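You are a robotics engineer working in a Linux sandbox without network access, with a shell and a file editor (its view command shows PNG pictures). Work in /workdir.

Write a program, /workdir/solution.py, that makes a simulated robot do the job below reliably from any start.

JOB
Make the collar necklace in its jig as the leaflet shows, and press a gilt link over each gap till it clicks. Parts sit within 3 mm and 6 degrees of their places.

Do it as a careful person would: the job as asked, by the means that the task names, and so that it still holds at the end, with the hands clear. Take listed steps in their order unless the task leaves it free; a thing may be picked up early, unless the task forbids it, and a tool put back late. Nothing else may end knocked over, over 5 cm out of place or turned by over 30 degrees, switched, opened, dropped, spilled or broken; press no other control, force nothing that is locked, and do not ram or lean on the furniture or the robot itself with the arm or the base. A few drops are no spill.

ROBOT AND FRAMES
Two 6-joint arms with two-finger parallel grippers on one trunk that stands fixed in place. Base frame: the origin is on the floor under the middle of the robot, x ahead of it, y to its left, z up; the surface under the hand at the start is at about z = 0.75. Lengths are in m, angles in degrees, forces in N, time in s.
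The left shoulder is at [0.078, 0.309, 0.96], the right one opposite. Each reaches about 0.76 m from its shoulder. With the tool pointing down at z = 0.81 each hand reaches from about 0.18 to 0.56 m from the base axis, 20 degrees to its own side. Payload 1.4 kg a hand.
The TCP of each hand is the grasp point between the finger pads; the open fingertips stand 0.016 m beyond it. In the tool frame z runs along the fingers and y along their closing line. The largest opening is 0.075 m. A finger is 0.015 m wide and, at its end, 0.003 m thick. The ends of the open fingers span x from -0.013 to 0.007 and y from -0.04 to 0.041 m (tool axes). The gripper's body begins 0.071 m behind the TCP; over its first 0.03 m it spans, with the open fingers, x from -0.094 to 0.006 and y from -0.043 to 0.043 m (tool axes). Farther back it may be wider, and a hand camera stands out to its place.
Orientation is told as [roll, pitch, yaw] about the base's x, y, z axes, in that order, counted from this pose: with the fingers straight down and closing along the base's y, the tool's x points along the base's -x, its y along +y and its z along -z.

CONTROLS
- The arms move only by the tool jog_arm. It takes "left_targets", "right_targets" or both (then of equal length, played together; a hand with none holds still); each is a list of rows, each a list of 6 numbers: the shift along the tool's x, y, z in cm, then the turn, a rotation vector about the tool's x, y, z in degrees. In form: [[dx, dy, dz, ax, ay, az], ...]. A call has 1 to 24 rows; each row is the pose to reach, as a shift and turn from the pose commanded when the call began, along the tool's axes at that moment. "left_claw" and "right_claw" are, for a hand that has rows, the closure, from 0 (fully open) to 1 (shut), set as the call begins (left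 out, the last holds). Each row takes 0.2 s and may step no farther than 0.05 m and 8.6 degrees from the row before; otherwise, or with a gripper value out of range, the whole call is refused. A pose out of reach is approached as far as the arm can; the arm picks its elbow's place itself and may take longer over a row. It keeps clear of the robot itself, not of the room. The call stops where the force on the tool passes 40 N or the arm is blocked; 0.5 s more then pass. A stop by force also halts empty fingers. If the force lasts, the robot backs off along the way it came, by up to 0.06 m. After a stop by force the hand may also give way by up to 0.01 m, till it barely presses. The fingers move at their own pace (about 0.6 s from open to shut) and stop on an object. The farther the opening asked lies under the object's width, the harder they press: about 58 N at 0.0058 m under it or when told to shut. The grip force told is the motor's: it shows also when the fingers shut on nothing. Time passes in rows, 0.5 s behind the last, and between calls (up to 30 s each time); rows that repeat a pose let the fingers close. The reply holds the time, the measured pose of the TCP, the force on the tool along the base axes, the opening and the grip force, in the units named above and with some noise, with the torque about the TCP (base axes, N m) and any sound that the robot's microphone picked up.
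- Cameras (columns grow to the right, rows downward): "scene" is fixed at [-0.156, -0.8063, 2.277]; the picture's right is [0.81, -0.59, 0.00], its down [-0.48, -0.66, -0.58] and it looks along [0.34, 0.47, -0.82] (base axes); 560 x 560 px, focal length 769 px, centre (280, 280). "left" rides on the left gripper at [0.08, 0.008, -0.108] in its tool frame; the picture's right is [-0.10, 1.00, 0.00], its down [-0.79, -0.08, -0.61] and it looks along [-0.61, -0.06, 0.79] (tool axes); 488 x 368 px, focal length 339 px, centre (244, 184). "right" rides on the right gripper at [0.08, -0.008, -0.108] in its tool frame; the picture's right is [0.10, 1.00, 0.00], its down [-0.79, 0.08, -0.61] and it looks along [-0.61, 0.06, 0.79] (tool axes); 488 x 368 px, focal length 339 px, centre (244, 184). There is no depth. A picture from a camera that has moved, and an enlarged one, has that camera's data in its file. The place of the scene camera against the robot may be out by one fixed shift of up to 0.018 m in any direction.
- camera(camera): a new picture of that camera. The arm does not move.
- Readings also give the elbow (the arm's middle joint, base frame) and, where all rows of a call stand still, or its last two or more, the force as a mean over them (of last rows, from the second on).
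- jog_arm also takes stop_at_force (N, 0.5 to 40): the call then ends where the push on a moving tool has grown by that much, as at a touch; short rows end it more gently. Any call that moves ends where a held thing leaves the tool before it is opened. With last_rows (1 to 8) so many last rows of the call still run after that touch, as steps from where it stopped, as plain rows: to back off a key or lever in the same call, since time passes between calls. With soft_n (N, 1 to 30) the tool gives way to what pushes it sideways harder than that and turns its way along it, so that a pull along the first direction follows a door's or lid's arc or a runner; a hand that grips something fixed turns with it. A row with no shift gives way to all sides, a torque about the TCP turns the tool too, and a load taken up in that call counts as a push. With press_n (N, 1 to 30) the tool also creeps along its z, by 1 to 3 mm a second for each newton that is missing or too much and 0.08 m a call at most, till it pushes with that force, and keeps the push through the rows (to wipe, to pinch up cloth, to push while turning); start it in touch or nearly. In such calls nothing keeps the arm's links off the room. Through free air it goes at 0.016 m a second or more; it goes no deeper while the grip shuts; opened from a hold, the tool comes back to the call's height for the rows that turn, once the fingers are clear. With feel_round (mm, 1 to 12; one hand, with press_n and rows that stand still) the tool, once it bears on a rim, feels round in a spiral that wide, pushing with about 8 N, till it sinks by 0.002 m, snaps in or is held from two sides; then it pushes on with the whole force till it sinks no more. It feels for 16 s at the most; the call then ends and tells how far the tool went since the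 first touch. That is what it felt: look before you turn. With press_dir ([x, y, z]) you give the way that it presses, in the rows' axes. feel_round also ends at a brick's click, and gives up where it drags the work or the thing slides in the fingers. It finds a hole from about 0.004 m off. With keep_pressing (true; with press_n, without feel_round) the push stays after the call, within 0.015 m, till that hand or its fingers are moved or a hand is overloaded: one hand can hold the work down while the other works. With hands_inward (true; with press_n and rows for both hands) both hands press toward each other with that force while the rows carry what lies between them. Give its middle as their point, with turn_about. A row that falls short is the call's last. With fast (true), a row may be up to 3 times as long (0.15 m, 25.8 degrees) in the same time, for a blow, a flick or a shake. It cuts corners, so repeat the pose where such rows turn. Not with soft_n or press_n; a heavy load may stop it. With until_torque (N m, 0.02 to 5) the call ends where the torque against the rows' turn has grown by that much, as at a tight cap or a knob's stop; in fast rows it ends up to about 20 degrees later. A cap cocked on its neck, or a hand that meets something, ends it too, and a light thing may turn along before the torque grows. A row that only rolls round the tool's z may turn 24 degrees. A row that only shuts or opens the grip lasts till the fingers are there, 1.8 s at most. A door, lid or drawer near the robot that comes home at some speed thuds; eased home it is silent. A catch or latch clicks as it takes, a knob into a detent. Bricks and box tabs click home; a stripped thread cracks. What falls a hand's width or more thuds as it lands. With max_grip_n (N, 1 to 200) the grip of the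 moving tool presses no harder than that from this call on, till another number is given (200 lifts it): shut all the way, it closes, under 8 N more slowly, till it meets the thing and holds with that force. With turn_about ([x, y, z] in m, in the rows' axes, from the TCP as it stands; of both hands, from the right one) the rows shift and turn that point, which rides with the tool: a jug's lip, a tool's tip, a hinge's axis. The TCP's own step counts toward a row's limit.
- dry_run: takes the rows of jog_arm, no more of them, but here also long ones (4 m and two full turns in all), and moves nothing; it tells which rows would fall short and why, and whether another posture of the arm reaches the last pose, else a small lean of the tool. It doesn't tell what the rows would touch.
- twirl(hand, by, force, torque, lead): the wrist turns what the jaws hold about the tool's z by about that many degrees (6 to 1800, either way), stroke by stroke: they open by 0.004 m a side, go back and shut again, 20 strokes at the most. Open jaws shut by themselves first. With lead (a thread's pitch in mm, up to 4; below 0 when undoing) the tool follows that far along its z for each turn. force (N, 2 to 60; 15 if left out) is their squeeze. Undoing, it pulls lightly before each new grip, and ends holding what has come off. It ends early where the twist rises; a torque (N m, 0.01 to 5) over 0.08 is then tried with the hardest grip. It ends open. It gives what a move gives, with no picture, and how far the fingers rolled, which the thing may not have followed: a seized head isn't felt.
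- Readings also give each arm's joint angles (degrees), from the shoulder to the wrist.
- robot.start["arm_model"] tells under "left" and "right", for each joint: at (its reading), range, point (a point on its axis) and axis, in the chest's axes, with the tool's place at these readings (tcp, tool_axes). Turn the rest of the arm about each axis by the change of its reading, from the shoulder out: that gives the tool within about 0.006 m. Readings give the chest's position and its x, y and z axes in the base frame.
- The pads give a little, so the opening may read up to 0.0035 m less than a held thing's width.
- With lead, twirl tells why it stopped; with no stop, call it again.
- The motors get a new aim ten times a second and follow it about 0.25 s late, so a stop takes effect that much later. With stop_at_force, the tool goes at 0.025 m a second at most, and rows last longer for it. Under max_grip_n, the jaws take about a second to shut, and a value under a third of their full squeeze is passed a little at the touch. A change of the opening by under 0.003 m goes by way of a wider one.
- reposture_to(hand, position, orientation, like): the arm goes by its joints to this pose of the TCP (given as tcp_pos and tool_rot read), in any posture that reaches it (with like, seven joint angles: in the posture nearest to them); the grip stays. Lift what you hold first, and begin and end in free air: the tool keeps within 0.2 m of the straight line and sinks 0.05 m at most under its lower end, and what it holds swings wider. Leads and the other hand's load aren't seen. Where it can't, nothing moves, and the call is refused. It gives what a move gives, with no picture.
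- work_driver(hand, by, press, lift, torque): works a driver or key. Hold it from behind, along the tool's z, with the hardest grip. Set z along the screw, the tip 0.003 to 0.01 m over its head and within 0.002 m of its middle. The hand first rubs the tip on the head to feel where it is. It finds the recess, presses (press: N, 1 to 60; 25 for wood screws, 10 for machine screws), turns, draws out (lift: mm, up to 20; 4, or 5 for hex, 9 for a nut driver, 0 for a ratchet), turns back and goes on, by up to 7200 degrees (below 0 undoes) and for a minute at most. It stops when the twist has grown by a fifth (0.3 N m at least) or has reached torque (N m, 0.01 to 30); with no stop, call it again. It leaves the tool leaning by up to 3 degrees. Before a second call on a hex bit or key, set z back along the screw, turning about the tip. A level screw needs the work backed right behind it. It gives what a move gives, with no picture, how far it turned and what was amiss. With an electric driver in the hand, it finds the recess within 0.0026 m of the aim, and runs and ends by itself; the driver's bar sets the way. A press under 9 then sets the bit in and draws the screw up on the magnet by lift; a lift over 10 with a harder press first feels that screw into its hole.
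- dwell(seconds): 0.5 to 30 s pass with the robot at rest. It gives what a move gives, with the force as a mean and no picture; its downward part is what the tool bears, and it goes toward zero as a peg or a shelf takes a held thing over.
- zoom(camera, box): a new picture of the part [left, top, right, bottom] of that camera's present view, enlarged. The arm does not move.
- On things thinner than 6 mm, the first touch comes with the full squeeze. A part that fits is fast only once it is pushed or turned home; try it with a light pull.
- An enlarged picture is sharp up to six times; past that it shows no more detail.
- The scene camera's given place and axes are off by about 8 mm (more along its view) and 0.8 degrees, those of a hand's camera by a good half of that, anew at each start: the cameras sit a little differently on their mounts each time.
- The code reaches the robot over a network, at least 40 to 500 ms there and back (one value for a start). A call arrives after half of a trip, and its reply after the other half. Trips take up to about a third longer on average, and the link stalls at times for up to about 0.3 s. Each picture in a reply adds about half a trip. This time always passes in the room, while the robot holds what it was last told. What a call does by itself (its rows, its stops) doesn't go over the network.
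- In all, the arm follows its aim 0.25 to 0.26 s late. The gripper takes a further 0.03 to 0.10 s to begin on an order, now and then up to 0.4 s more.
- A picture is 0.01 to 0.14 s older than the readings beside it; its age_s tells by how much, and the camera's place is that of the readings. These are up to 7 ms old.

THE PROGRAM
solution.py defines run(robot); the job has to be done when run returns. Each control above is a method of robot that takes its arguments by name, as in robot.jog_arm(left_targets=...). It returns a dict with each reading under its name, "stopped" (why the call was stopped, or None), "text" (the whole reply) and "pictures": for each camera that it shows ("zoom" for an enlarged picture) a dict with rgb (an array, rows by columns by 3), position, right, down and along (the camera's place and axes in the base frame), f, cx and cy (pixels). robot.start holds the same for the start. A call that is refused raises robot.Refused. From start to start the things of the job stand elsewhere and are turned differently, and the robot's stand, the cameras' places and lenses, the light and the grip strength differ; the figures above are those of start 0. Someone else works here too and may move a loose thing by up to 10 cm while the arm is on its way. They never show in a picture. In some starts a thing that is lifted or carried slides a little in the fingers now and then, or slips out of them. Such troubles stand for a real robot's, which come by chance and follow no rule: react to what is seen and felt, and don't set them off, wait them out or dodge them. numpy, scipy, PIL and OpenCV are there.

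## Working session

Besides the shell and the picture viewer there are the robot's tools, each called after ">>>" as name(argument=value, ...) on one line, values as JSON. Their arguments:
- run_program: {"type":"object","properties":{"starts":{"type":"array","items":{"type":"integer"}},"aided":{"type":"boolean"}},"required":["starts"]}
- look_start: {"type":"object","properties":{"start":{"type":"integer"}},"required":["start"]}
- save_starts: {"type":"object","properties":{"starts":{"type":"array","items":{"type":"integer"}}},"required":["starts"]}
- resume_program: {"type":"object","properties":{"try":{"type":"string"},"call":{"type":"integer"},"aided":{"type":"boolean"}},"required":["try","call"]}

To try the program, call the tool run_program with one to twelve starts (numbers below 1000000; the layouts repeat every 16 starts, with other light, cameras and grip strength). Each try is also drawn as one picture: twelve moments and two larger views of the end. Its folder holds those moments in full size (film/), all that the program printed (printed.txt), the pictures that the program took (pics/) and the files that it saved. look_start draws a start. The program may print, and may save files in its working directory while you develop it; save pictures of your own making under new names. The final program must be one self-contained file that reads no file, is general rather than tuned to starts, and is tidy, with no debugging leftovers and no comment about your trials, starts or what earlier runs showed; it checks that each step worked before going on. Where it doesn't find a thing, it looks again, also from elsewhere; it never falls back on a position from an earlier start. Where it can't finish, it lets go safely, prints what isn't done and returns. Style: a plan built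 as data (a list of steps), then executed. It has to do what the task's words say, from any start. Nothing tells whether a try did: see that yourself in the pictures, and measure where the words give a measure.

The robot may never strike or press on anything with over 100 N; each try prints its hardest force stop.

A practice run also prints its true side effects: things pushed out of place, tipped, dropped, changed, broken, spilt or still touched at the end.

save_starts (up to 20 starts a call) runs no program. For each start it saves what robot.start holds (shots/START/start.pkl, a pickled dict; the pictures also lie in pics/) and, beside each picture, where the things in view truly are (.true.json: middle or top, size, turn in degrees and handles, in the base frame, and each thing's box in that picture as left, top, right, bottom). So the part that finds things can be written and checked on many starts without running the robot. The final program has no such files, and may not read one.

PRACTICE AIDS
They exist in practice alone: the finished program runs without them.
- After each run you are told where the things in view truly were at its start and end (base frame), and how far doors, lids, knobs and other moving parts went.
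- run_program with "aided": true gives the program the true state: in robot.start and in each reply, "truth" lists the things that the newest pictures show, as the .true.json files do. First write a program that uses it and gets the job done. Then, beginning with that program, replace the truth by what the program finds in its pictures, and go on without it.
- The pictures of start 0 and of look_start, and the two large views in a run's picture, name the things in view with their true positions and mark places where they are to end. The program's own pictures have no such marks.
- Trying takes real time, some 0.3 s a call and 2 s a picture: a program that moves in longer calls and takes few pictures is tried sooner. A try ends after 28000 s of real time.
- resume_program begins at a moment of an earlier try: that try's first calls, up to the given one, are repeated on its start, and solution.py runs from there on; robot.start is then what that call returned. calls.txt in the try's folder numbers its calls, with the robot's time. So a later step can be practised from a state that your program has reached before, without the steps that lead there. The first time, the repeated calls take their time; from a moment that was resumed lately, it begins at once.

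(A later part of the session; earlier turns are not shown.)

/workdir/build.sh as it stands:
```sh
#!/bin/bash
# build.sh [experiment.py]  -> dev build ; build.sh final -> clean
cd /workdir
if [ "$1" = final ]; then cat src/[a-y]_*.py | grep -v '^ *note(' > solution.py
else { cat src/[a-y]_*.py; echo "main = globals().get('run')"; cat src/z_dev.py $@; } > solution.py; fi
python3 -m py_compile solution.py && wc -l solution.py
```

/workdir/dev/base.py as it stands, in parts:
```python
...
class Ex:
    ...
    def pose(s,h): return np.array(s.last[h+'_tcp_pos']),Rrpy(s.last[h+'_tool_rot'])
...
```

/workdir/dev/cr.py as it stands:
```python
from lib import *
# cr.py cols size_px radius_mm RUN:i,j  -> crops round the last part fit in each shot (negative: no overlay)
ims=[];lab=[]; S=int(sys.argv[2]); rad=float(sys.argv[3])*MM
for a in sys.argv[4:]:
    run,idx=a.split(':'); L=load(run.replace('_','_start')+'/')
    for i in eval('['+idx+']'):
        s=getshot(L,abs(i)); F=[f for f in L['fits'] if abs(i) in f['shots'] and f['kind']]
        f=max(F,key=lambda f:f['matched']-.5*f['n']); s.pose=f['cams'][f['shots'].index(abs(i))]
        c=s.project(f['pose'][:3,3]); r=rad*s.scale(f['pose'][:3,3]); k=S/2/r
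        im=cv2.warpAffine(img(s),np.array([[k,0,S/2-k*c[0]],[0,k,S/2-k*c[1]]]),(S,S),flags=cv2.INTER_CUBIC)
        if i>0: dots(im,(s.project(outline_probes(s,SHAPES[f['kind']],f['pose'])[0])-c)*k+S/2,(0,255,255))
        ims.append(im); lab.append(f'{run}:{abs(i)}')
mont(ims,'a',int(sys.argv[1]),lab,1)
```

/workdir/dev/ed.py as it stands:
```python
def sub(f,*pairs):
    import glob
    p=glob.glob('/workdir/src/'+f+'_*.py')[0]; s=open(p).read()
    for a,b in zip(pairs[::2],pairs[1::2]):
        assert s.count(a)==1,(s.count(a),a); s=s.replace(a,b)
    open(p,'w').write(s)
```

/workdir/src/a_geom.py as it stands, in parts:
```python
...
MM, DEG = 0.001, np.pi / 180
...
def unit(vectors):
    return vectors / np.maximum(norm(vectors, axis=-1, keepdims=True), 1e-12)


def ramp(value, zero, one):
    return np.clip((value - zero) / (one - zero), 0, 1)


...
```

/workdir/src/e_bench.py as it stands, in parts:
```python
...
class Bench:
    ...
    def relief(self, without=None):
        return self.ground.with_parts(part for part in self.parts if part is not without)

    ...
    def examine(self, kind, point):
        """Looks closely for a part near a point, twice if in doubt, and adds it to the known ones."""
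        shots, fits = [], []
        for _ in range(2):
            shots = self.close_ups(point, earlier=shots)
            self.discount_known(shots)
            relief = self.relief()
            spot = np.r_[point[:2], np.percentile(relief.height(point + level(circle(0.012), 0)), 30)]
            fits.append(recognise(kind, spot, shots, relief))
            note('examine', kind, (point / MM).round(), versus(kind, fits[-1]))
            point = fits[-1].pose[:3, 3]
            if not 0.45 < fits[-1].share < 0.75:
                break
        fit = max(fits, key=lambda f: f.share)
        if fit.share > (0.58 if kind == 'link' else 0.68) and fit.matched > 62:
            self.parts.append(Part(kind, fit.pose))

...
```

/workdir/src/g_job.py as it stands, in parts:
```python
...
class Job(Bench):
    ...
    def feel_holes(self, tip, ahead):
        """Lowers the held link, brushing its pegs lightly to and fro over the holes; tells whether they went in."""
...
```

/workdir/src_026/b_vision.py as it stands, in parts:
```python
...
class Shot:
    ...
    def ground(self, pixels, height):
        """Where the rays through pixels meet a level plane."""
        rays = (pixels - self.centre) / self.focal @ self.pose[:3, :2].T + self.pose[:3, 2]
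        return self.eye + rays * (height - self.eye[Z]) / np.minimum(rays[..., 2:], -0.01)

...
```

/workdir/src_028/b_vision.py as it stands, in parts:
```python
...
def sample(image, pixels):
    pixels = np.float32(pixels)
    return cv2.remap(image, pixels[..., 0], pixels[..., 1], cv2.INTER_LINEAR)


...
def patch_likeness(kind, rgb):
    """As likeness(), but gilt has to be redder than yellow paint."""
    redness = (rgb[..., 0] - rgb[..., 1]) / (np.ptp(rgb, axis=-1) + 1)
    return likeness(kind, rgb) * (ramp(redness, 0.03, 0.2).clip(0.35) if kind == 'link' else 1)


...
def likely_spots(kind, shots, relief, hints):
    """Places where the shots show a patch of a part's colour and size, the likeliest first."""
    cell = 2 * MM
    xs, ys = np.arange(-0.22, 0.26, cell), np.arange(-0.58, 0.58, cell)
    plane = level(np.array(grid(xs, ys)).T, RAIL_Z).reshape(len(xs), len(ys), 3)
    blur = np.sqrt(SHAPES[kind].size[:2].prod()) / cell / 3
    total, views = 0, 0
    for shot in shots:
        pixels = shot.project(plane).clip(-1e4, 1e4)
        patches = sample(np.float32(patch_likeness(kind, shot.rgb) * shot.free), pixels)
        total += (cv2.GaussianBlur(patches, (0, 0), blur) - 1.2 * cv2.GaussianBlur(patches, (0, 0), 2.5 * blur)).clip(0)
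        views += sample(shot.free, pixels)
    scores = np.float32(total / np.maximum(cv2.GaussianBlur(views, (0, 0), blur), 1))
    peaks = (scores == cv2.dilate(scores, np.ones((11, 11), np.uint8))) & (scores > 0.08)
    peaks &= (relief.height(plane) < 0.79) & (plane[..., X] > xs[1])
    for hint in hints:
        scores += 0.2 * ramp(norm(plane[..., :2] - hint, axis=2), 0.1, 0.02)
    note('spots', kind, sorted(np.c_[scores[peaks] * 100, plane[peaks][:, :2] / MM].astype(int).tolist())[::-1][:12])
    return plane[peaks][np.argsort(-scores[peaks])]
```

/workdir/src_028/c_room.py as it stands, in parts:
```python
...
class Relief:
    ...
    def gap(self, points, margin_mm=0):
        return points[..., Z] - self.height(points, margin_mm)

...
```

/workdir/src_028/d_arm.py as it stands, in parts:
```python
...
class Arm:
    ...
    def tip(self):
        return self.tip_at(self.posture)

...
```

View /workdir/pics/a.png

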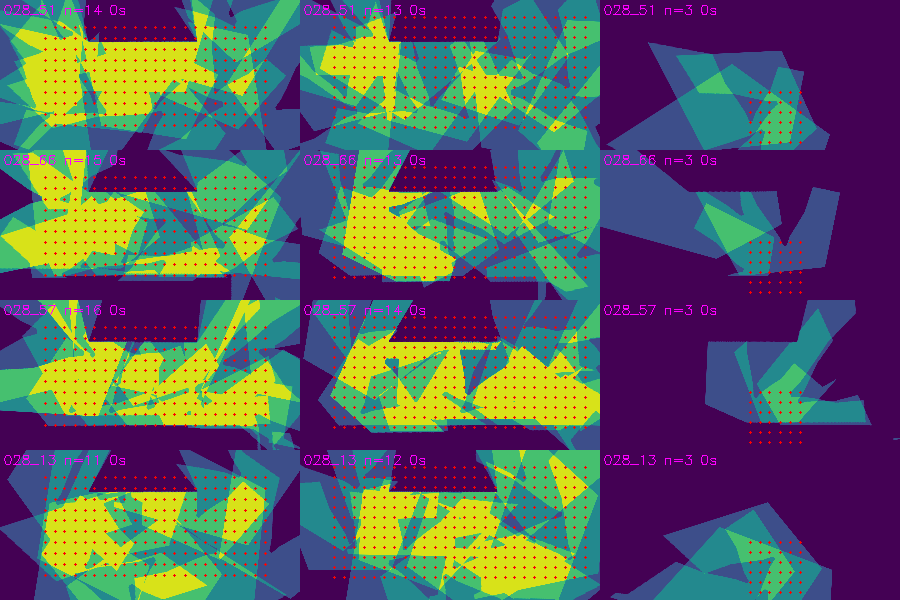

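```bash
cd /workdir/dev && cat > e3.py <<'E'
from ed import sub
sub('b',
'''        patches = sample(np.float32(patch_likeness(kind, shot.rgb) * shot.free), pixels)
        total += (cv2.GaussianBlur(patches, (0, 0), blur) - 1.2 * cv2.GaussianBlur(patches, (0, 0), 2.5 * blur)).clip(0)
        views += sample(shot.free, pixels)
    scores = np.float32(total / np.maximum(cv2.GaussianBlur(views, (0, 0), blur), 1))
''','''        steep = ramp(unit(shot.eye - plane)[..., Z], 0.45, 0.8)
        patches = steep * sample(np.float32(patch_likeness(kind, shot.rgb) * shot.free), pixels)
        total += (cv2.GaussianBlur(patches, (0, 0), blur) - 1.2 * cv2.GaussianBlur(patches, (0, 0), 2.5 * blur)).clip(0)
        views += steep * sample(shot.free, pixels)
    scores = np.float32(total / np.maximum(cv2.GaussianBlur(views, (0, 0), blur), 0.5))
''')
sub('e','''        if fit.share > (0.58 if kind == 'link' else 0.68) and fit.matched > 62:
''','''        inside_another = relief.gap(fit.pose[:3, 3]) < min(self.ground.gap(fit.pose[:3, 3]), 0)
        if fit.share > (0.58 if kind == 'link' else 0.68) and fit.matched > 62 and not inside_another:
''')
E
python3 e3.py; cat t80.py; for r in 028_start66 028_start82 028_start57 028_start50; do echo == $r; grep -A40 "STEP join link -160" ../runs/$r/notes.txt | grep -E "MOVE|hold|jig|over|down|push|pressed|SETBACK" | cut -c1-150 | head -24; done
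```

```text
from lib import *
import re,os,collections
A=[]
for d in sorted(sum((glob.glob(f'../runs/{r}_*') for r in sys.argv[1].split(',')),[])):
    st=int(d.split('start')[1]); cur=None; gap=None
    for l in open(d+'/notes.txt'):
        m=re.search(r'STEP (\w+) \w+ (\S+)',l)
        if m: gap=int(m[2]) if m[1]=='join' else None; k=0
        if gap is None: continue
        if 'MOVE' in l: mv=' '.join(l.split('cost')[1].split()[1:5])
        v=lambda:np.array(re.findall(r'\[([^\]/]*)\]',l)[0].split(),float)
        if '] over' in l: k+=1; cur=dict(run=d[8:11],st=st,gap=gap,mv=mv,k=k,call=l.split()[0],press=[],snap=None,push=None); A.append(cur)
        if '] down' in l: cur['down']=v()[2]
        if '] push' in l: cur['push']=6+v()[2]
        if '] pressed' in l: cur['press'].append(v()[:3].round(1).tolist())
        if 'snap' in l: cur['snap']=l.split(']')[-2].strip()+']'
for g in (160,120,80,40,0,-40,-80,-120,-160):
    B=[a for a in A if a['gap']==g and a['k']==1]; print(g,len(B),'first ok',sum(a['snap'] is not None for a in B),'down',np.percentile([a['down'] for a in B],[10,50,90]),'2press',sum(len(a['press'])>1 for a in B))
for a in A:
    if a['snap'] is None or (a['gap']==-160 and len(sys.argv)>2): print(a['run'],a['st'],'L',a['st']%16,a['gap'],a['k'],a['call'],a['mv'],a['down'],a['push'] and round(a['push'],1),a['press'],a['snap'])
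== 028_start66
[690/190] MOVE link -160 from [ -9. -185. 763.] up -1.00 cost 21.0 right g689 w29+14 p-35>33 via [-135. -210. 765.] up -0.37
[693/191] hover [-1.9 1.2 -1. -0. -0. 0.5] share 0.97/50 at [ -11. -183.6 762.4] tilt 180 err [ -25. -108.6 -16.6] yaw 40.5 truetilt 0
[699/192] hold [ 0.5 0. 0.3 0.1 -1. -0.1] share 0.83/53 at [ -11.7 -183.7 793.1] tilt 179 err [ -25.8 -108.7 14.1] yaw 40.6 truetilt 0
[701/193] hold [ 0.4 0.1 -0.3 0.1 -2.4 -0.1] share 0.90/52 at [-133.3 -211.4 796.1] tilt 115 err [ -96.3 -149. 14.8] yaw 1.9 truetilt 0
[711/195] MOVE link -160 from [-136. -214. 763.] up -0.00 cost 9.9 right g114 w29+14 p20>-50 via [ 93. -305. 775.] up 0.94
[715/196] hover [-0.9 -0.6 0.1 0. 0. 1. ] share 0.92/75 at [-136.6 -214.7 763.4] tilt 90 err [ -99.6 -152.7 -19.6] yaw 10.2 truetilt 0
[720/197] hold [ 0.4 0.3 0.3 -0.2 -1.7 0.2] share 0.90/57 at [-137.6 -214.3 795.9] tilt 88 err [-100.6 -152.3 12.8] yaw 10.6 truetilt 0
[723/198] hold [ 1.3 0.1 -0.1 -0. 3.2 0. ] share 0.94/60 at [ 93.1 -304.6 810.1] tilt 23 err [ 77.6 -229.6 23.4] yaw 78.5 truetilt 0
[734/200] MOVE link -160 from [ 91. -306. 771.] up 1.00 cost 0.6 right g531 w29+14 p-10>-10 final
[737/201] hover [ 0.3 0.3 0.4 0. 0. -0.2] share 0.97/59 at [ 91.6 -306.1 771.6] tilt 0 err [ 77.6 -231.1 -15.4] yaw 79.9 truetilt 0
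[743/202] hold [ 0.6 0. 0. 0. 0.2 -0. ] share 1.00/49 at [ 89. -306. 802.1] tilt 1 err [ 74.9 -231. 15.1] yaw 79.9 truetilt 0
[746/203] hold [ 0.4 -0.1 0.1 0.2 -0.8 -0.1] share 0.93/49 at [-71.2 -25.6 816.8] tilt 1 err [ -0.1 -51.5 29.8] yaw 40.1 truetilt 0
[746/203] jig [-0.3 -0. 0.7 -0. 0. 0.1] 589 659
[747/203] over [ 0.2 -0. -0.1 -0.1 -0.2 0.1]
[748/203] down [ 0. 0.4 5.5 0.1 -0.2 0.1]
[749/203] push [-1.6 -0.6 -0.5 -0.2 0.3 0.1]
[750/203] pressed [ 1.1 0.4 -2.6 0.1 -0.3 0.2]
[751/203] pressed [ 8.2 3.9 -10.1 0.5 -1.6 0.2]
[754/204] hold [ 0.9 0.3 -6.1 -1.5 33. 1.1] share 0.94/49 at [-75.3 -27.5 822.4] tilt 34 err [ -6.5 -54.2 36.1] yaw 35.4 truetilt 0
[754/204] jig [-0.5 0.7 0.3 0.1 -0. 0. ] 590 655
[754/204] SETBACK join link -160 the part has slid too far in the fingers 
[757/205] hold [ 0.5 -0.1 -0.2 -0. 0.6 0. ] share 1.00/51 at [ 89.2 -303.5 811.1] tilt 34 err [ 73. -228.4 24.7] yaw 75.3 truetilt 0
[766/207] MOVE link -160 from [ 114. -305. 764.] up -1.00 cost 20.1 right g684 w29+14 p-40>28 via [-135. -210. 765.] up -0.37
[769/208] hover [-1.8 1. -0.5 0. -0. -0.1] share 0.92/56 at [ 112.6 -303.7 763.1] tilt 180 err [ 98.6 -228.7 -15.9] yaw 58.3 truetilt 0
== 028_start82
[687/189] MOVE link -160 from [ -9. -184. 762.] up -1.00 cost 21.0 right g689 w29+14 p-35>33 via [-135. -210. 765.] up -0.37
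[690/190] hover [-0.7 0.7 0. 0. -0. -0.1] share 0.94/50 at [ -9.4 -183.7 762.3] tilt 180 err [ -23.4 -108.7 -16.7] yaw 40.5 truetilt 0
[695/191] hold [-0.3 -0. -0.5 0. -0.5 -0.1] share 0.75/50 at [ -9.1 -184.5 794.3] tilt 179 err [ -23.1 -109.4 15.3] yaw 40.6 truetilt 0
[697/192] hold [-0.3 0. -0.9 0.1 -2.3 -0.1] share 0.85/49 at [-134.3 -213.1 795.8] tilt 115 err [ -97.2 -149.7 14.5] yaw 2.2 truetilt 0
[706/194] MOVE link -160 from [-137. -215. 763.] up -0.00 cost 10.0 right g469 w29+14 p15>-55 via [ 93. -305. 775.] up 0.94
[710/195] hover [-0.6 0.6 -0.1 0. 0. 1.2] share 0.83/76 at [-137.4 -214.9 762.7] tilt 90 err [-100.5 -151.9 -20.3] yaw 9.0 truetilt 0
[715/196] hold [ 0.8 0.2 -0.3 -0.1 2.9 0.5] share 0.88/57 at [-138.2 -215.1 796.1] tilt 93 err [-101.3 -152.1 13.3] yaw 7.9 truetilt 0
[717/197] hold [ 1.1 0.1 -0.5 -0.1 2.4 0.2] share 0.93/57 at [ 91.1 -303.3 805.8] tilt 23 err [ 75.5 -228.3 19.2] yaw 78.4 truetilt 0
[728/199] MOVE link -160 from [ 92. -309. 770.] up 1.00 cost 1.5 right g534 w29+14 p-10>-10 final
[731/200] hover [-0.4 0.7 0.2 -0. 0. 0.5] share 0.89/59 at [ 91.1 -307.8 770.3] tilt 0 err [ 77.1 -232.8 -16.7] yaw 81.4 truetilt 0
[736/201] hold [-0.2 -0. -0.6 -0.1 0.2 0.2] share 0.98/48 at [ 91.2 -307.5 801.6] tilt 0 err [ 77.2 -232.5 14.6] yaw 81.7 truetilt 0
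[739/202] hold [-0.3 -0.1 -0.5 0. -0.7 0.1] share 0.91/48 at [-70.8 -26. 816.9] tilt 1 err [ -0.8 -51. 29.9] yaw 39.9 truetilt 0
[739/202] jig [ 0.3 -0.8 0.6 0. 0. 0.1] 609 671
[740/202] over [ 0. -0.4 -0.5 -0.2 -0. -0.2]
[741/202] down [ 0. -0.2 5.2 -0.2 0. 0.3]
[742/202] push [-0.8 -0.4 -0.7 -0.1 0.1 0.2]
[743/202] pressed [ 0.3 0.1 -1.2 0. -0.1 -0.1]
[744/202] pressed [ 6.9 3.6 -9.7 0.5 -1.2 0.2]
[747/203] hold [ 0.7 0.1 -6.6 -0.8 26.4 0.6] share 0.99/49 at [-76. -26.9 823.7] tilt 27 err [ -7.7 -52.5 37.2] yaw 38.5 truetilt 0
[747/203] jig [-0.5 0.1 0.5 0.1 -0. 0.1] 591 654
[747/203] SETBACK join link -160 the part has slid too far in the fingers 
[750/204] hold [ 0.4 0. -0.4 -0.1 -0.7 0.2] share 0.89/50 at [ 90.4 -306.6 811. ] tilt 25 err [ 74.7 -231.6 24.4] yaw 79.0 truetilt 0
[759/206] MOVE link -160 from [ 107. -309. 766.] up -0.49 cost 15.3 right g421 w29+14 p-0>-18 via [-135. -310. 764.] up -0.21
[762/207] hover [-0.6 -0.1 -0.2 0. 0. -0.3] share 0.96/55 at [ 106.6 -309.3 765.6] tilt 120 err [ 89.1 -234.3 -15.4] yaw 49.5 truetilt 0
== 028_start57
[673/186] MOVE link -160 from [ 21. -387. 757.] up 0.00 cost 8.1 right g476 w29+14 p25>-55 via [ 92. -185. 775.] up 0.98
[676/187] hover [ 0.5 -2.3 -0.1 0. 0. 0.3] share 0.88/76 at [ 21.3 -389. 757. ] tilt 90 err [ 57.3 -320.1 -25.9] yaw 24.5 truetilt 0
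[686/188] hold [ 0.3 0. -0.2 -0. 1.5 -0. ] share 0.85/57 at [ 20.1 -388.5 785.5] tilt 91 err [ 56.1 -319.7 2.6] yaw 23.9 truetilt 0
[688/189] hold [ 0.7 0.1 -0.6 0. 2.4 -0.2] share 0.86/53 at [ 91.9 -187.2 805.6] tilt 13 err [ 33. -138.2 18.7] yaw 39.4 truetilt 0
[697/191] MOVE link -160 from [ 92. -185. 772.] up 0.99 cost 0.5 right g531 w29+14 p-20>-10 final
[700/192] hover [-0.2 -0. -0. 0. 0. -0.2] share 0.97/63 at [ 91.5 -185. 771.9] tilt 10 err [ 34.1 -136.1 -15.1] yaw 38.8 truetilt 0
[705/193] hold [-0.1 0.1 -0.1 -0.1 1.3 0.1] share 0.88/49 at [ 90.5 -183.8 802.7] tilt 8 err [ 33. -134.9 15.7] yaw 38.9 truetilt 0
[708/194] hold [-0.2 0.1 -0.1 -0.2 1.1 0.2] share 0.92/49 at [-71.8 -26. 816.4] tilt 0 err [-34.8 39. 29.4] yaw -40.0 truetilt 0
[708/194] jig [-0.3 0.1 0.5 0.1 -0.1 -0. ] 587 647
== 028_start50
[790/213] MOVE link -160 from [ -8. -185. 763.] up -1.00 cost 21.5 right g689 w29+14 p-35>33 via [-135. -210. 765.] up -0.37
[793/214] hover [-1.4 0.9 -0.4 -0. -0. -0. ] share 0.94/51 at [ -9.8 -183.7 762.2] tilt 180 err [-1.8 0.3 0.2] yaw 0.5 truetilt 180
[799/215] hold [-0.1 -0.1 0.1 -0.1 -0.7 0.1] share 0.73/54 at [ -9.6 -184.3 794.4] tilt 179 err [-1.6 0.7 -0.6] yaw 0.5 truetilt 180
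[801/216] hold [ 0. -0.1 -0.4 0. -2.2 0. ] share 0.90/53 at [-135.5 -211.4 796.7] tilt 115 err [-0.5 1.9 0.4] yaw 0.0 truetilt 113
[811/218] MOVE link -160 from [-137. -213. 765.] up -0.00 cost 7.3 right g120 w29+14 p30>-50 via [ 92. -305. 775.] up 0.98
[814/219] hover [ 0.3 -1.8 0.1 -0. 0. 0.3] share 0.91/75 at [-136.7 -215.2 764.9] tilt 90 err [-1.6 -0.2 0.9] yaw 0.5 truetilt 90
[820/220] hold [-0.2 0.2 -0.4 -0.2 1.5 0.3] share 0.92/53 at [-136.6 -215.9 796.8] tilt 91 err [-0.6 0.1 0.9] yaw -0.3 truetilt 90
[823/221] hold [ 1.9 -0.2 0.9 -0.1 1.2 0.1] share 0.84/54 at [ 92.7 -304. 806.6] tilt 11 err [-3. 2. -1.4] yaw -0.3 truetilt 11
[832/223] MOVE link -160 from [ 91. -307. 771.] up 1.00 cost 1.1 right g531 w29+14 p-10>-10 final
[835/224] hover [-0.1 0.1 0.2 0. 0. 0.2] share 0.92/58 at [ 90.6 -306.7 771.6] tilt 0 err [ 0.6 1.3 -0.4] yaw 0.4 truetilt 0
[840/225] hold [ 0.3 -0.1 0.4 0. 0.3 -0. ] share 1.00/47 at [ 89.8 -306. 801.4] tilt 0 err [ 0.8 2. -0.6] yaw 0.4 truetilt 0
[843/226] hold [ 0.3 -0.2 0.3 0.1 -0.5 0.1] share 0.91/47 at [-72.5 -26.5 816. ] tilt 1 err [-34.5 38.5 29. ] yaw -39.2 truetilt 0
[843/226] jig [-0.6 0.5 0.5 -0.1 -0.1 0. ] 574 630
[844/226] over [ 0.5 -0.2 -0.3 0. 0.1 0.1]
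[845/226] down [ 0.8 -0.1 3.3 0.1 -0. 0.1]
[846/226] pressed [ 0.6 0.5 -4.5 0.2 -0.1 0.1]
```

```bash
cd /workdir/dev && cat >> t80.py <<'E'
import collections
G=collections.defaultdict(list)
for a in A:
    if a['k']==1: G[(a['gap'] if abs(a['gap'])==160 else 0, a['mv'].split()[0], 5*round(int(a['mv'].split('>')[1])/5))].append(a)
for k in sorted(G):
    B=G[k]; print(k,len(B),'ok',sum(a['snap'] is not None for a in B),np.percentile([a['down'] for a in B],[10,50,90]).round(1))
print('pushed & snapped', sorted(round(a['push'],1) for a in A if a['push'] and a['snap']))
print('pushed & not', sorted(round(a['push'],1) for a in A if a['push'] and not a['snap']))
E
python3 t80.py 020,021,022,023,024,025,026,028 | sed 's/np.float64//g' | cut -c1-400
```

```text
160 35 first ok 29 down [2.78 3.7  7.64] 2press 0
120 35 first ok 27 down [2.4  4.   8.08] 2press 1
80 35 first ok 24 down [2.78 4.2  8.12] 2press 0
40 35 first ok 29 down [2.78 4.2  8.06] 2press 0
0 35 first ok 33 down [2.34 4.2  7.48] 2press 2
-40 35 first ok 33 down [2.78 4.3  7.42] 2press 2
-80 35 first ok 35 down [2.74 3.9  6.26] 2press 0
-120 35 first ok 35 down [2.7  3.5  4.22] 2press 1
-160 32 first ok 26 down [2.82 3.8  5.68] 2press 3
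020 20 L 4 160 1 [536/154] right g521 w29+14 p-20>-20 7.9 8.0 [] None
020 9 L 9 -160 1 [656/185] right g531 w29+14 p-17>-10 5.5 5.5 [] None
020 9 L 9 -160 2 [661/186] right g531 w29+14 p-17>-10 5.2 5.4 [] None
021 32 L 0 80 1 [498/146] right g506 w29+14 p-35>-35 8.3 8.6 [] None
021 32 L 0 40 1 [532/150] right g506 w29+14 p-35>-35 7.6 7.2 [] None
021 32 L 0 0 1 [563/154] right g506 w29+14 p-37>-35 7.6 7.8 [] None
021 33 L 1 120 1 [583/175] right g526 w29+14 p-15>-15 8.3 8.3 [] None
021 33 L 1 80 1 [607/179] right g516 w29+14 p-25>-25 8.5 8.1 [] None
021 34 L 2 -40 1 [594/160] right g524 w29+14 p-20>-20 7.9 8.1 [] None
021 39 L 7 160 1 [589/176] right g521 w29+14 p-20>-20 7.8 7.8 [] None
021 39 L 7 160 2 [594/177] right g521 w29+14 p-20>-20 7.2 7.5 [] None
021 39 L 7 80 1 [644/184] right g506 w29+14 p-35>-35 7.9 7.8 [] None
021 39 L 7 40 1 [667/188] right g506 w29+14 p-35>-35 8.3 8.0 [] None
021 42 L 10 0 1 [491/142] right g501 w29+14 p-40>-40 6.1 5.6 [[4.5, 1.0, -1.7], [9.0, 2.3, -3.7]] None
021 43 L 11 40 1 [650/181] right g496 w29+14 p-45>-45 6.8 7.8 [] None
022 34 L 2 -160 1 [747/194] right g531 w29+14 p-10>-10 6.0 6.2 [] None
022 34 L 2 -160 2 [752/195] right g531 w29+14 p-10>-10 6.2 6.2 [] None
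026 105 L 9 -160 1 [710/189] right g531 w29+14 p-10>-10 5.7 5.9 [] None
026 105 L 9 -160 2 [717/190] right g531 w29+14 p-10>-10 6.2 6.0 [] None
026 111 L 15 160 1 [445/149] right g521 w29+14 p-20>-20 7.0 7.3 [] None
026 111 L 15 160 2 [450/150] right g521 w29+14 p-20>-20 7.2 7.1 [] None
026 111 L 15 -40 1 [544/166] right g801 w12+14 p-20>-20 8.1 8.4 [] None
026 112 L 0 120 1 [480/149] right g516 w29+14 p-25>-25 8.2 8.4 [] None
026 112 L 0 80 1 [503/153] right g506 w29+14 p-35>-35 8.0 8.2 [] None
026 112 L 0 80 2 [508/154] right g506 w29+14 p-35>-35 8.5 7.6 [] None
026 112 L 0 80 3 [518/155] right g506 w29+14 p-35>-35 7.8 7.6 [] None
026 112 L 0 40 1 [553/159] right g506 w29+14 p-35>-35 8.0 7.8 [] None
026 114 L 2 120 1 [523/162] right g521 w29+14 p-20>-20 7.7 7.5 [] None
026 141 L 13 120 1 [492/152] right g516 w29+14 p-25>-25 7.9 8.3 [] None
026 141 L 13 80 1 [519/156] right g506 w29+14 p-35>-35 8.2 7.6 [] None
026 149 L 5 120 1 [536/162] left g501 w29+14 p-40>-40 7.3 7.3 [] None
026 149 L 5 80 1 [563/166] right g496 w29+14 p-45>-45 6.7 6.7 [] None
028 13 L 13 80 1 [496/148] right g506 w29+14 p-34>-35 7.9 7.4 [] None
028 31 L 15 160 1 [451/142] right g521 w29+14 p-20>-20 7.4 7.4 [] None
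028 31 L 15 160 2 [456/143] right g521 w29+14 p-20>-20 7.3 7.6 [] None
028 49 L 1 160 1 [544/168] right g161 w29+14 p-20>-20 8.3 8.1 [] None
028 49 L 1 160 2 [551/169] right g161 w29+14 p-20>-20 7.9 7.8 [] None
028 49 L 1 160 3 [556/170] right g161 w29+14 p-20>-20 7.9 7.8 [] None
028 49 L 1 120 1 [587/174] right g526 w29+14 p-15>-15 7.9 7.9 [] None
028 49 L 1 120 2 [592/175] right g526 w29+14 p-15>-15 6.9 7.3 [] None
028 49 L 1 120 3 [598/176] right g526 w29+14 p-15>-15 7.9 7.5 [] None
028 51 L 3 120 1 [686/232] right g796 w12+14 p-30>-30 8.5 8.3 [] None
028 51 L 3 80 1 [710/236] right g501 w29+14 p-40>-40 7.2 7.2 [] None
028 51 L 3 40 1 [740/240] right g501 w29+14 p-35>-40 7.6 7.2 [] None
028 52 L 4 120 1 [532/165] right g161 w29+14 p-20>-20 8.7 8.6 [] None
028 52 L 4 80 1 [557/169] right g521 w29+14 p-20>-20 7.7 7.7 [] None
028 55 L 7 80 1 [591/172] right g506 w29+14 p-35>-35 7.8 7.4 [] None
028 55 L 7 40 1 [614/176] right g506 w29+14 p-35>-35 8.1 8.1 [] None
028 57 L 9 160 1 [514/162] right g531 w29+14 p-10>-10 7.1 7.2 [] None
028 57 L 9 160 2 [519/163] right g531 w29+14 p-10>-10 7.2 7.7 [] None
028 57 L 9 80 1 [562/170] right g161 w29+14 p-20>-20 8.3 8.4 [] None
028 57 L 9 -160 1 [711/194] right g531 w29+14 p-20>-10 5.8 6.0 [] None
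028 57 L 9 -160 2 [717/195] right g531 w29+14 p-20>-10 5.9 6.1 [] None
028 66 L 2 -160 1 [747/203] right g531 w29+14 p-10>-10 5.5 5.5 [[1.1, 0.4, -2.6], [8.2, 3.9, -10.1]] None
028 82 L 2 -160 1 [740/202] right g534 w29+14 p-10>-10 5.2 5.3 [[0.3, 0.1, -1.2], [6.9, 3.6, -9.7]] None
028 82 L 2 -160 2 [810/219] right g544 w29+14 p-8>-0 4.6 5.2 [[0.3, 0.4, -1.8], [4.4, 2.5, -9.4]] None
(-160, 'right', -60) 6 ok 6 [2.6 3.2 3.8]
(-160, 'right', -55) 1 ok 1 [3.5 3.5 3.5]
(-160, 'right', -35) 1 ok 1 [3.9 3.9 3.9]
(-160, 'right', -25) 1 ok 1 [3.5 3.5 3.5]
(-160, 'right', -20) 9 ok 9 [3.3 3.7 4.1]
(-160, 'right', -15) 5 ok 5 [3.1 4.8 6.1]
(-160, 'right', -10) 9 ok 3 [3.2 5.5 5.8]
(0, 'left', -40) 3 ok 2 [3.8 4.5 6.7]
(0, 'left', -35) 1 ok 1 [7. 7. 7.]
(0, 'left', -30) 7 ok 7 [3.2 4.3 6.3]
(0, 'left', -25) 1 ok 1 [4. 4. 4.]
(0, 'left', -15) 3 ok 3 [3.3 4.  4.3]
(0, 'right', -50) 1 ok 1 [7.3 7.3 7.3]
(0, 'right', -45) 14 ok 12 [3.2 4.4 7.4]
(0, 'right', -40) 14 ok 11 [2.6 4.4 7.5]
(0, 'right', -35) 35 ok 24 [2.8 4.7 8.1]
(0, 'right', -30) 26 ok 25 [2.4 4.4 7.5]
(0, 'right', -25) 32 ok 29 [2.1 3.8 7.9]
(0, 'right', -20) 69 ok 63 [2.7 3.8 6.4]
(0, 'right', -15) 21 ok 19 [3.3 3.8 5.9]
(0, 'right', -10) 8 ok 8 [2.6 3.9 4.8]
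(0, 'right', -5) 3 ok 3 [3.9 4.3 4.9]
(0, 'right', 0) 4 ok 4 [2.9 5.  6.8]
(0, 'right', 10) 3 ok 3 [2.3 3.3 3.5]
(160, 'left', -25) 1 ok 1 [2.9 2.9 2.9]
(160, 'left', -15) 1 ok 1 [3.3 3.3 3.3]
(160, 'right', -30) 2 ok 2 [3.7 3.7 3.7]
(160, 'right', -25) 3 ok 3 [3.3 3.9 7.2]
(160, 'right', -20) 16 ok 11 [2.8 3.8 7.8]
(160, 'right', -15) 2 ok 2 [2.6 2.9 3.2]
(160, 'right', -10) 10 ok 9 [3.1 3.5 4.3]
pushed & snapped [(0.1), (0.4), (0.5), (0.8), (0.9), (0.9), (0.9), (1.1), (1.2), (1.2), (1.3), (1.4), (1.4), (1.4), (1.4), (1.5), (1.6), (1.6), (1.7), (1.7), (1.7), (1.7), (1.8), (1.8), (1.8), (1.8), (1.8), (1.9), (1.9), (1.9), (1.9), (1.9), (1.9), (1.9), (2.0), (2.0), (2.0), (2.0), (2.0), (2.1), (2.1), (2.1), (2.1), (2.1), (2.1), (2.1), (2.2), (2.2), (2.2), (2.2), (2.2), (2.2), (2.3), (2.3), (2.3
pushed & not [(5.2), (5.3), (5.4), (5.5), (5.5), (5.6), (5.9), (6.0), (6.0), (6.1), (6.2), (6.2), (6.7), (7.1), (7.2), (7.2), (7.2), (7.2), (7.3), (7.3), (7.3), (7.4), (7.4), (7.4), (7.5), (7.5), (7.5), (7.6), (7.6), (7.6), (7.6), (7.7), (7.7), (7.8), (7.8), (7.8), (7.8), (7.8), (7.8), (7.8), (7.9), (8.0), (8.0), (8.1), (8.1), (8.1), (8.1), (8.2), (8.3), (8.3), (8.3), (8.4), (8.4), (8.4), (8.6), (
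```

```bash
cd /workdir/dev && python3 t80.py 020,021,022,023,024,025,026,028 | sed 's/np.float64//g' | grep "pushed & snapped" | rev | cut -c1-260 | rev; python3 t80.py 020,022,026,028 x | grep -E " L (2|9) -160" | cut -c1-170
```

```text
020 9 L 9 -160 1 [656/185] right g531 w29+14 p-17>-10 5.5 5.5 [] None
020 9 L 9 -160 2 [661/186] right g531 w29+14 p-17>-10 5.2 5.4 [] None
020 9 L 9 -160 3 [668/187] right g531 w29+14 p-17>-10 3.6 None [[0.4, 0.4, -5.8]] [-1.2, -0.4, 10.2]
022 34 L 2 -160 1 [747/194] right g531 w29+14 p-10>-10 6.0 6.2 [] None
022 34 L 2 -160 2 [752/195] right g531 w29+14 p-10>-10 6.2 6.2 [] None
022 34 L 2 -160 3 [757/196] right g531 w29+14 p-10>-10 3.4 None [[0.4, 0.5, -5.2]] [-1.8, -1.4, 14.6]
026 105 L 9 -160 1 [710/189] right g531 w29+14 p-10>-10 5.7 5.9 [] None
026 105 L 9 -160 2 [717/190] right g531 w29+14 p-10>-10 6.2 6.0 [] None
026 105 L 9 -160 3 [722/191] right g531 w29+14 p-10>-10 2.9 None [[-0.4, 1.1, -5.2]] [-2.3, -2.0, 12.5]
026 114 L 2 -160 1 [790/219] right g531 w29+14 p-10>-10 3.8 None [[0.4, 1.2, -4.9]] [-3.2, -2.6, 13.6]
028 50 L 2 -160 1 [844/226] right g531 w29+14 p-10>-10 3.3 None [[0.6, 0.5, -4.5]] [-3.5, -1.1, 14.3]
028 57 L 9 -160 1 [711/194] right g531 w29+14 p-20>-10 5.8 6.0 [] None
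028 57 L 9 -160 2 [717/195] right g531 w29+14 p-20>-10 5.9 6.1 [] None
028 57 L 9 -160 3 [724/196] right g531 w29+14 p-20>-10 3.5 None [[0.4, 0.4, -5.1], [0.1, 1.4, -7.0], [0.3, 1.3, -4.7]] [-2.5, -4.5, 12.9]
028 66 L 2 -160 1 [747/203] right g531 w29+14 p-10>-10 5.5 5.5 [[1.1, 0.4, -2.6], [8.2, 3.9, -10.1]] None
028 66 L 2 -160 2 [821/220] right g541 w29+14 p-0>-0 3.6 None [[0.2, -0.3, -5.7]] [-0.2, -0.1, 10.3]
028 82 L 2 -160 1 [740/202] right g534 w29+14 p-10>-10 5.2 5.3 [[0.3, 0.1, -1.2], [6.9, 3.6, -9.7]] None
028 82 L 2 -160 2 [810/219] right g544 w29+14 p-8>-0 4.6 5.2 [[0.3, 0.4, -1.8], [4.4, 2.5, -9.4]] None
028 82 L 2 -160 3 [863/231] right g984 w12+14 p-20>-20 4.9 4.8 [[0.6, 1.5, -6.8]] [-1.6, -1.8, 13.0]bash: rev: command not found
bash: rev: command not found
```

```bash
cd /workdir/dev && python3 t80.py 020,021,022,023,024,025,026,028 | sed 's/np.float64//g' | grep "pushed & snapped" | tail -c 260; python3 cr.py 3 380 35 028_57:193,194,195 
```

```text
 (2.9), (2.9), (2.9), (3.0), (3.0), (3.0), (3.0), (3.0), (3.0), (3.1), (3.1), (3.1), (3.1), (3.2), (3.2), (3.2), (3.2), (3.3), (3.3), (3.4), (3.4), (3.5), (3.5), (3.5), (3.6), (3.6), (3.6), (3.7), (3.7), (3.7), (3.7), (3.8), (3.9), (4.0), (4.3), (4.8), (4.8)]
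```

View /workdir/pics/a.png

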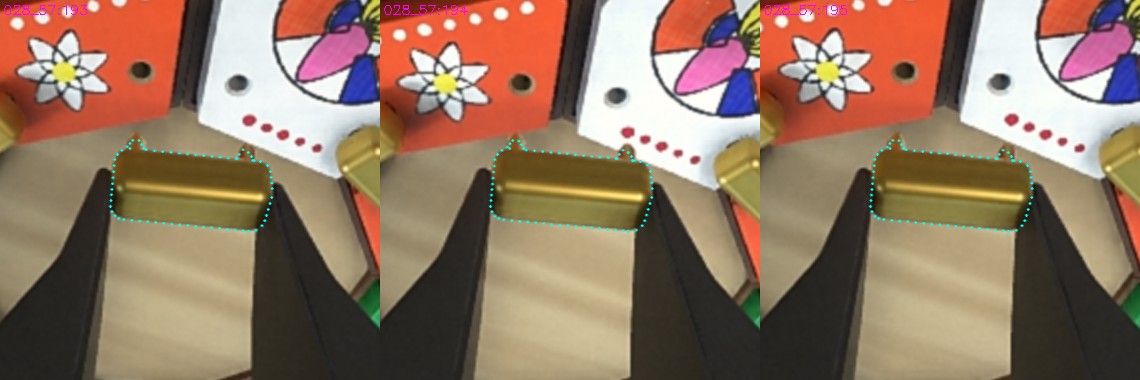

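```bash
cd /workdir/dev && cat > e4.py <<'E'
from ed import sub
sub('g',
'''TRIES = 8
''','''TRIES = 8
# Tries at a link's holes: how far ahead to aim, and how near its seat the link has to sink before it is pressed.
PEG_TRIES = np.array([(0, 4.9), (2, 4.9), (-2, 4.9), (0.7, 5.1), (-0.7, 5.1), (-2.5, 5.6), (2.5, 5.6)]) * MM
''',
'''over the holes; tells whether they went in."""''','''over the holes; gives the way left to go."""''',
'''        return arm.tip[Z, 3] - tip[Z, 3] < 5.6 * MM
''','''        return arm.tip[Z, 3] - tip[Z, 3]
''',
'''        for offset in np.array([0, 2, -2, 0.7, -0.7]) * MM:
''','''        for offset, entered in PEG_TRIES:
''',
'''(self.feel_holes(tip, ahead) or self''','''(self.feel_holes(tip, ahead) < entered or self''')
E
python3 e4.py && cd .. && ./build.sh
```

```text
1916 solution.py
```

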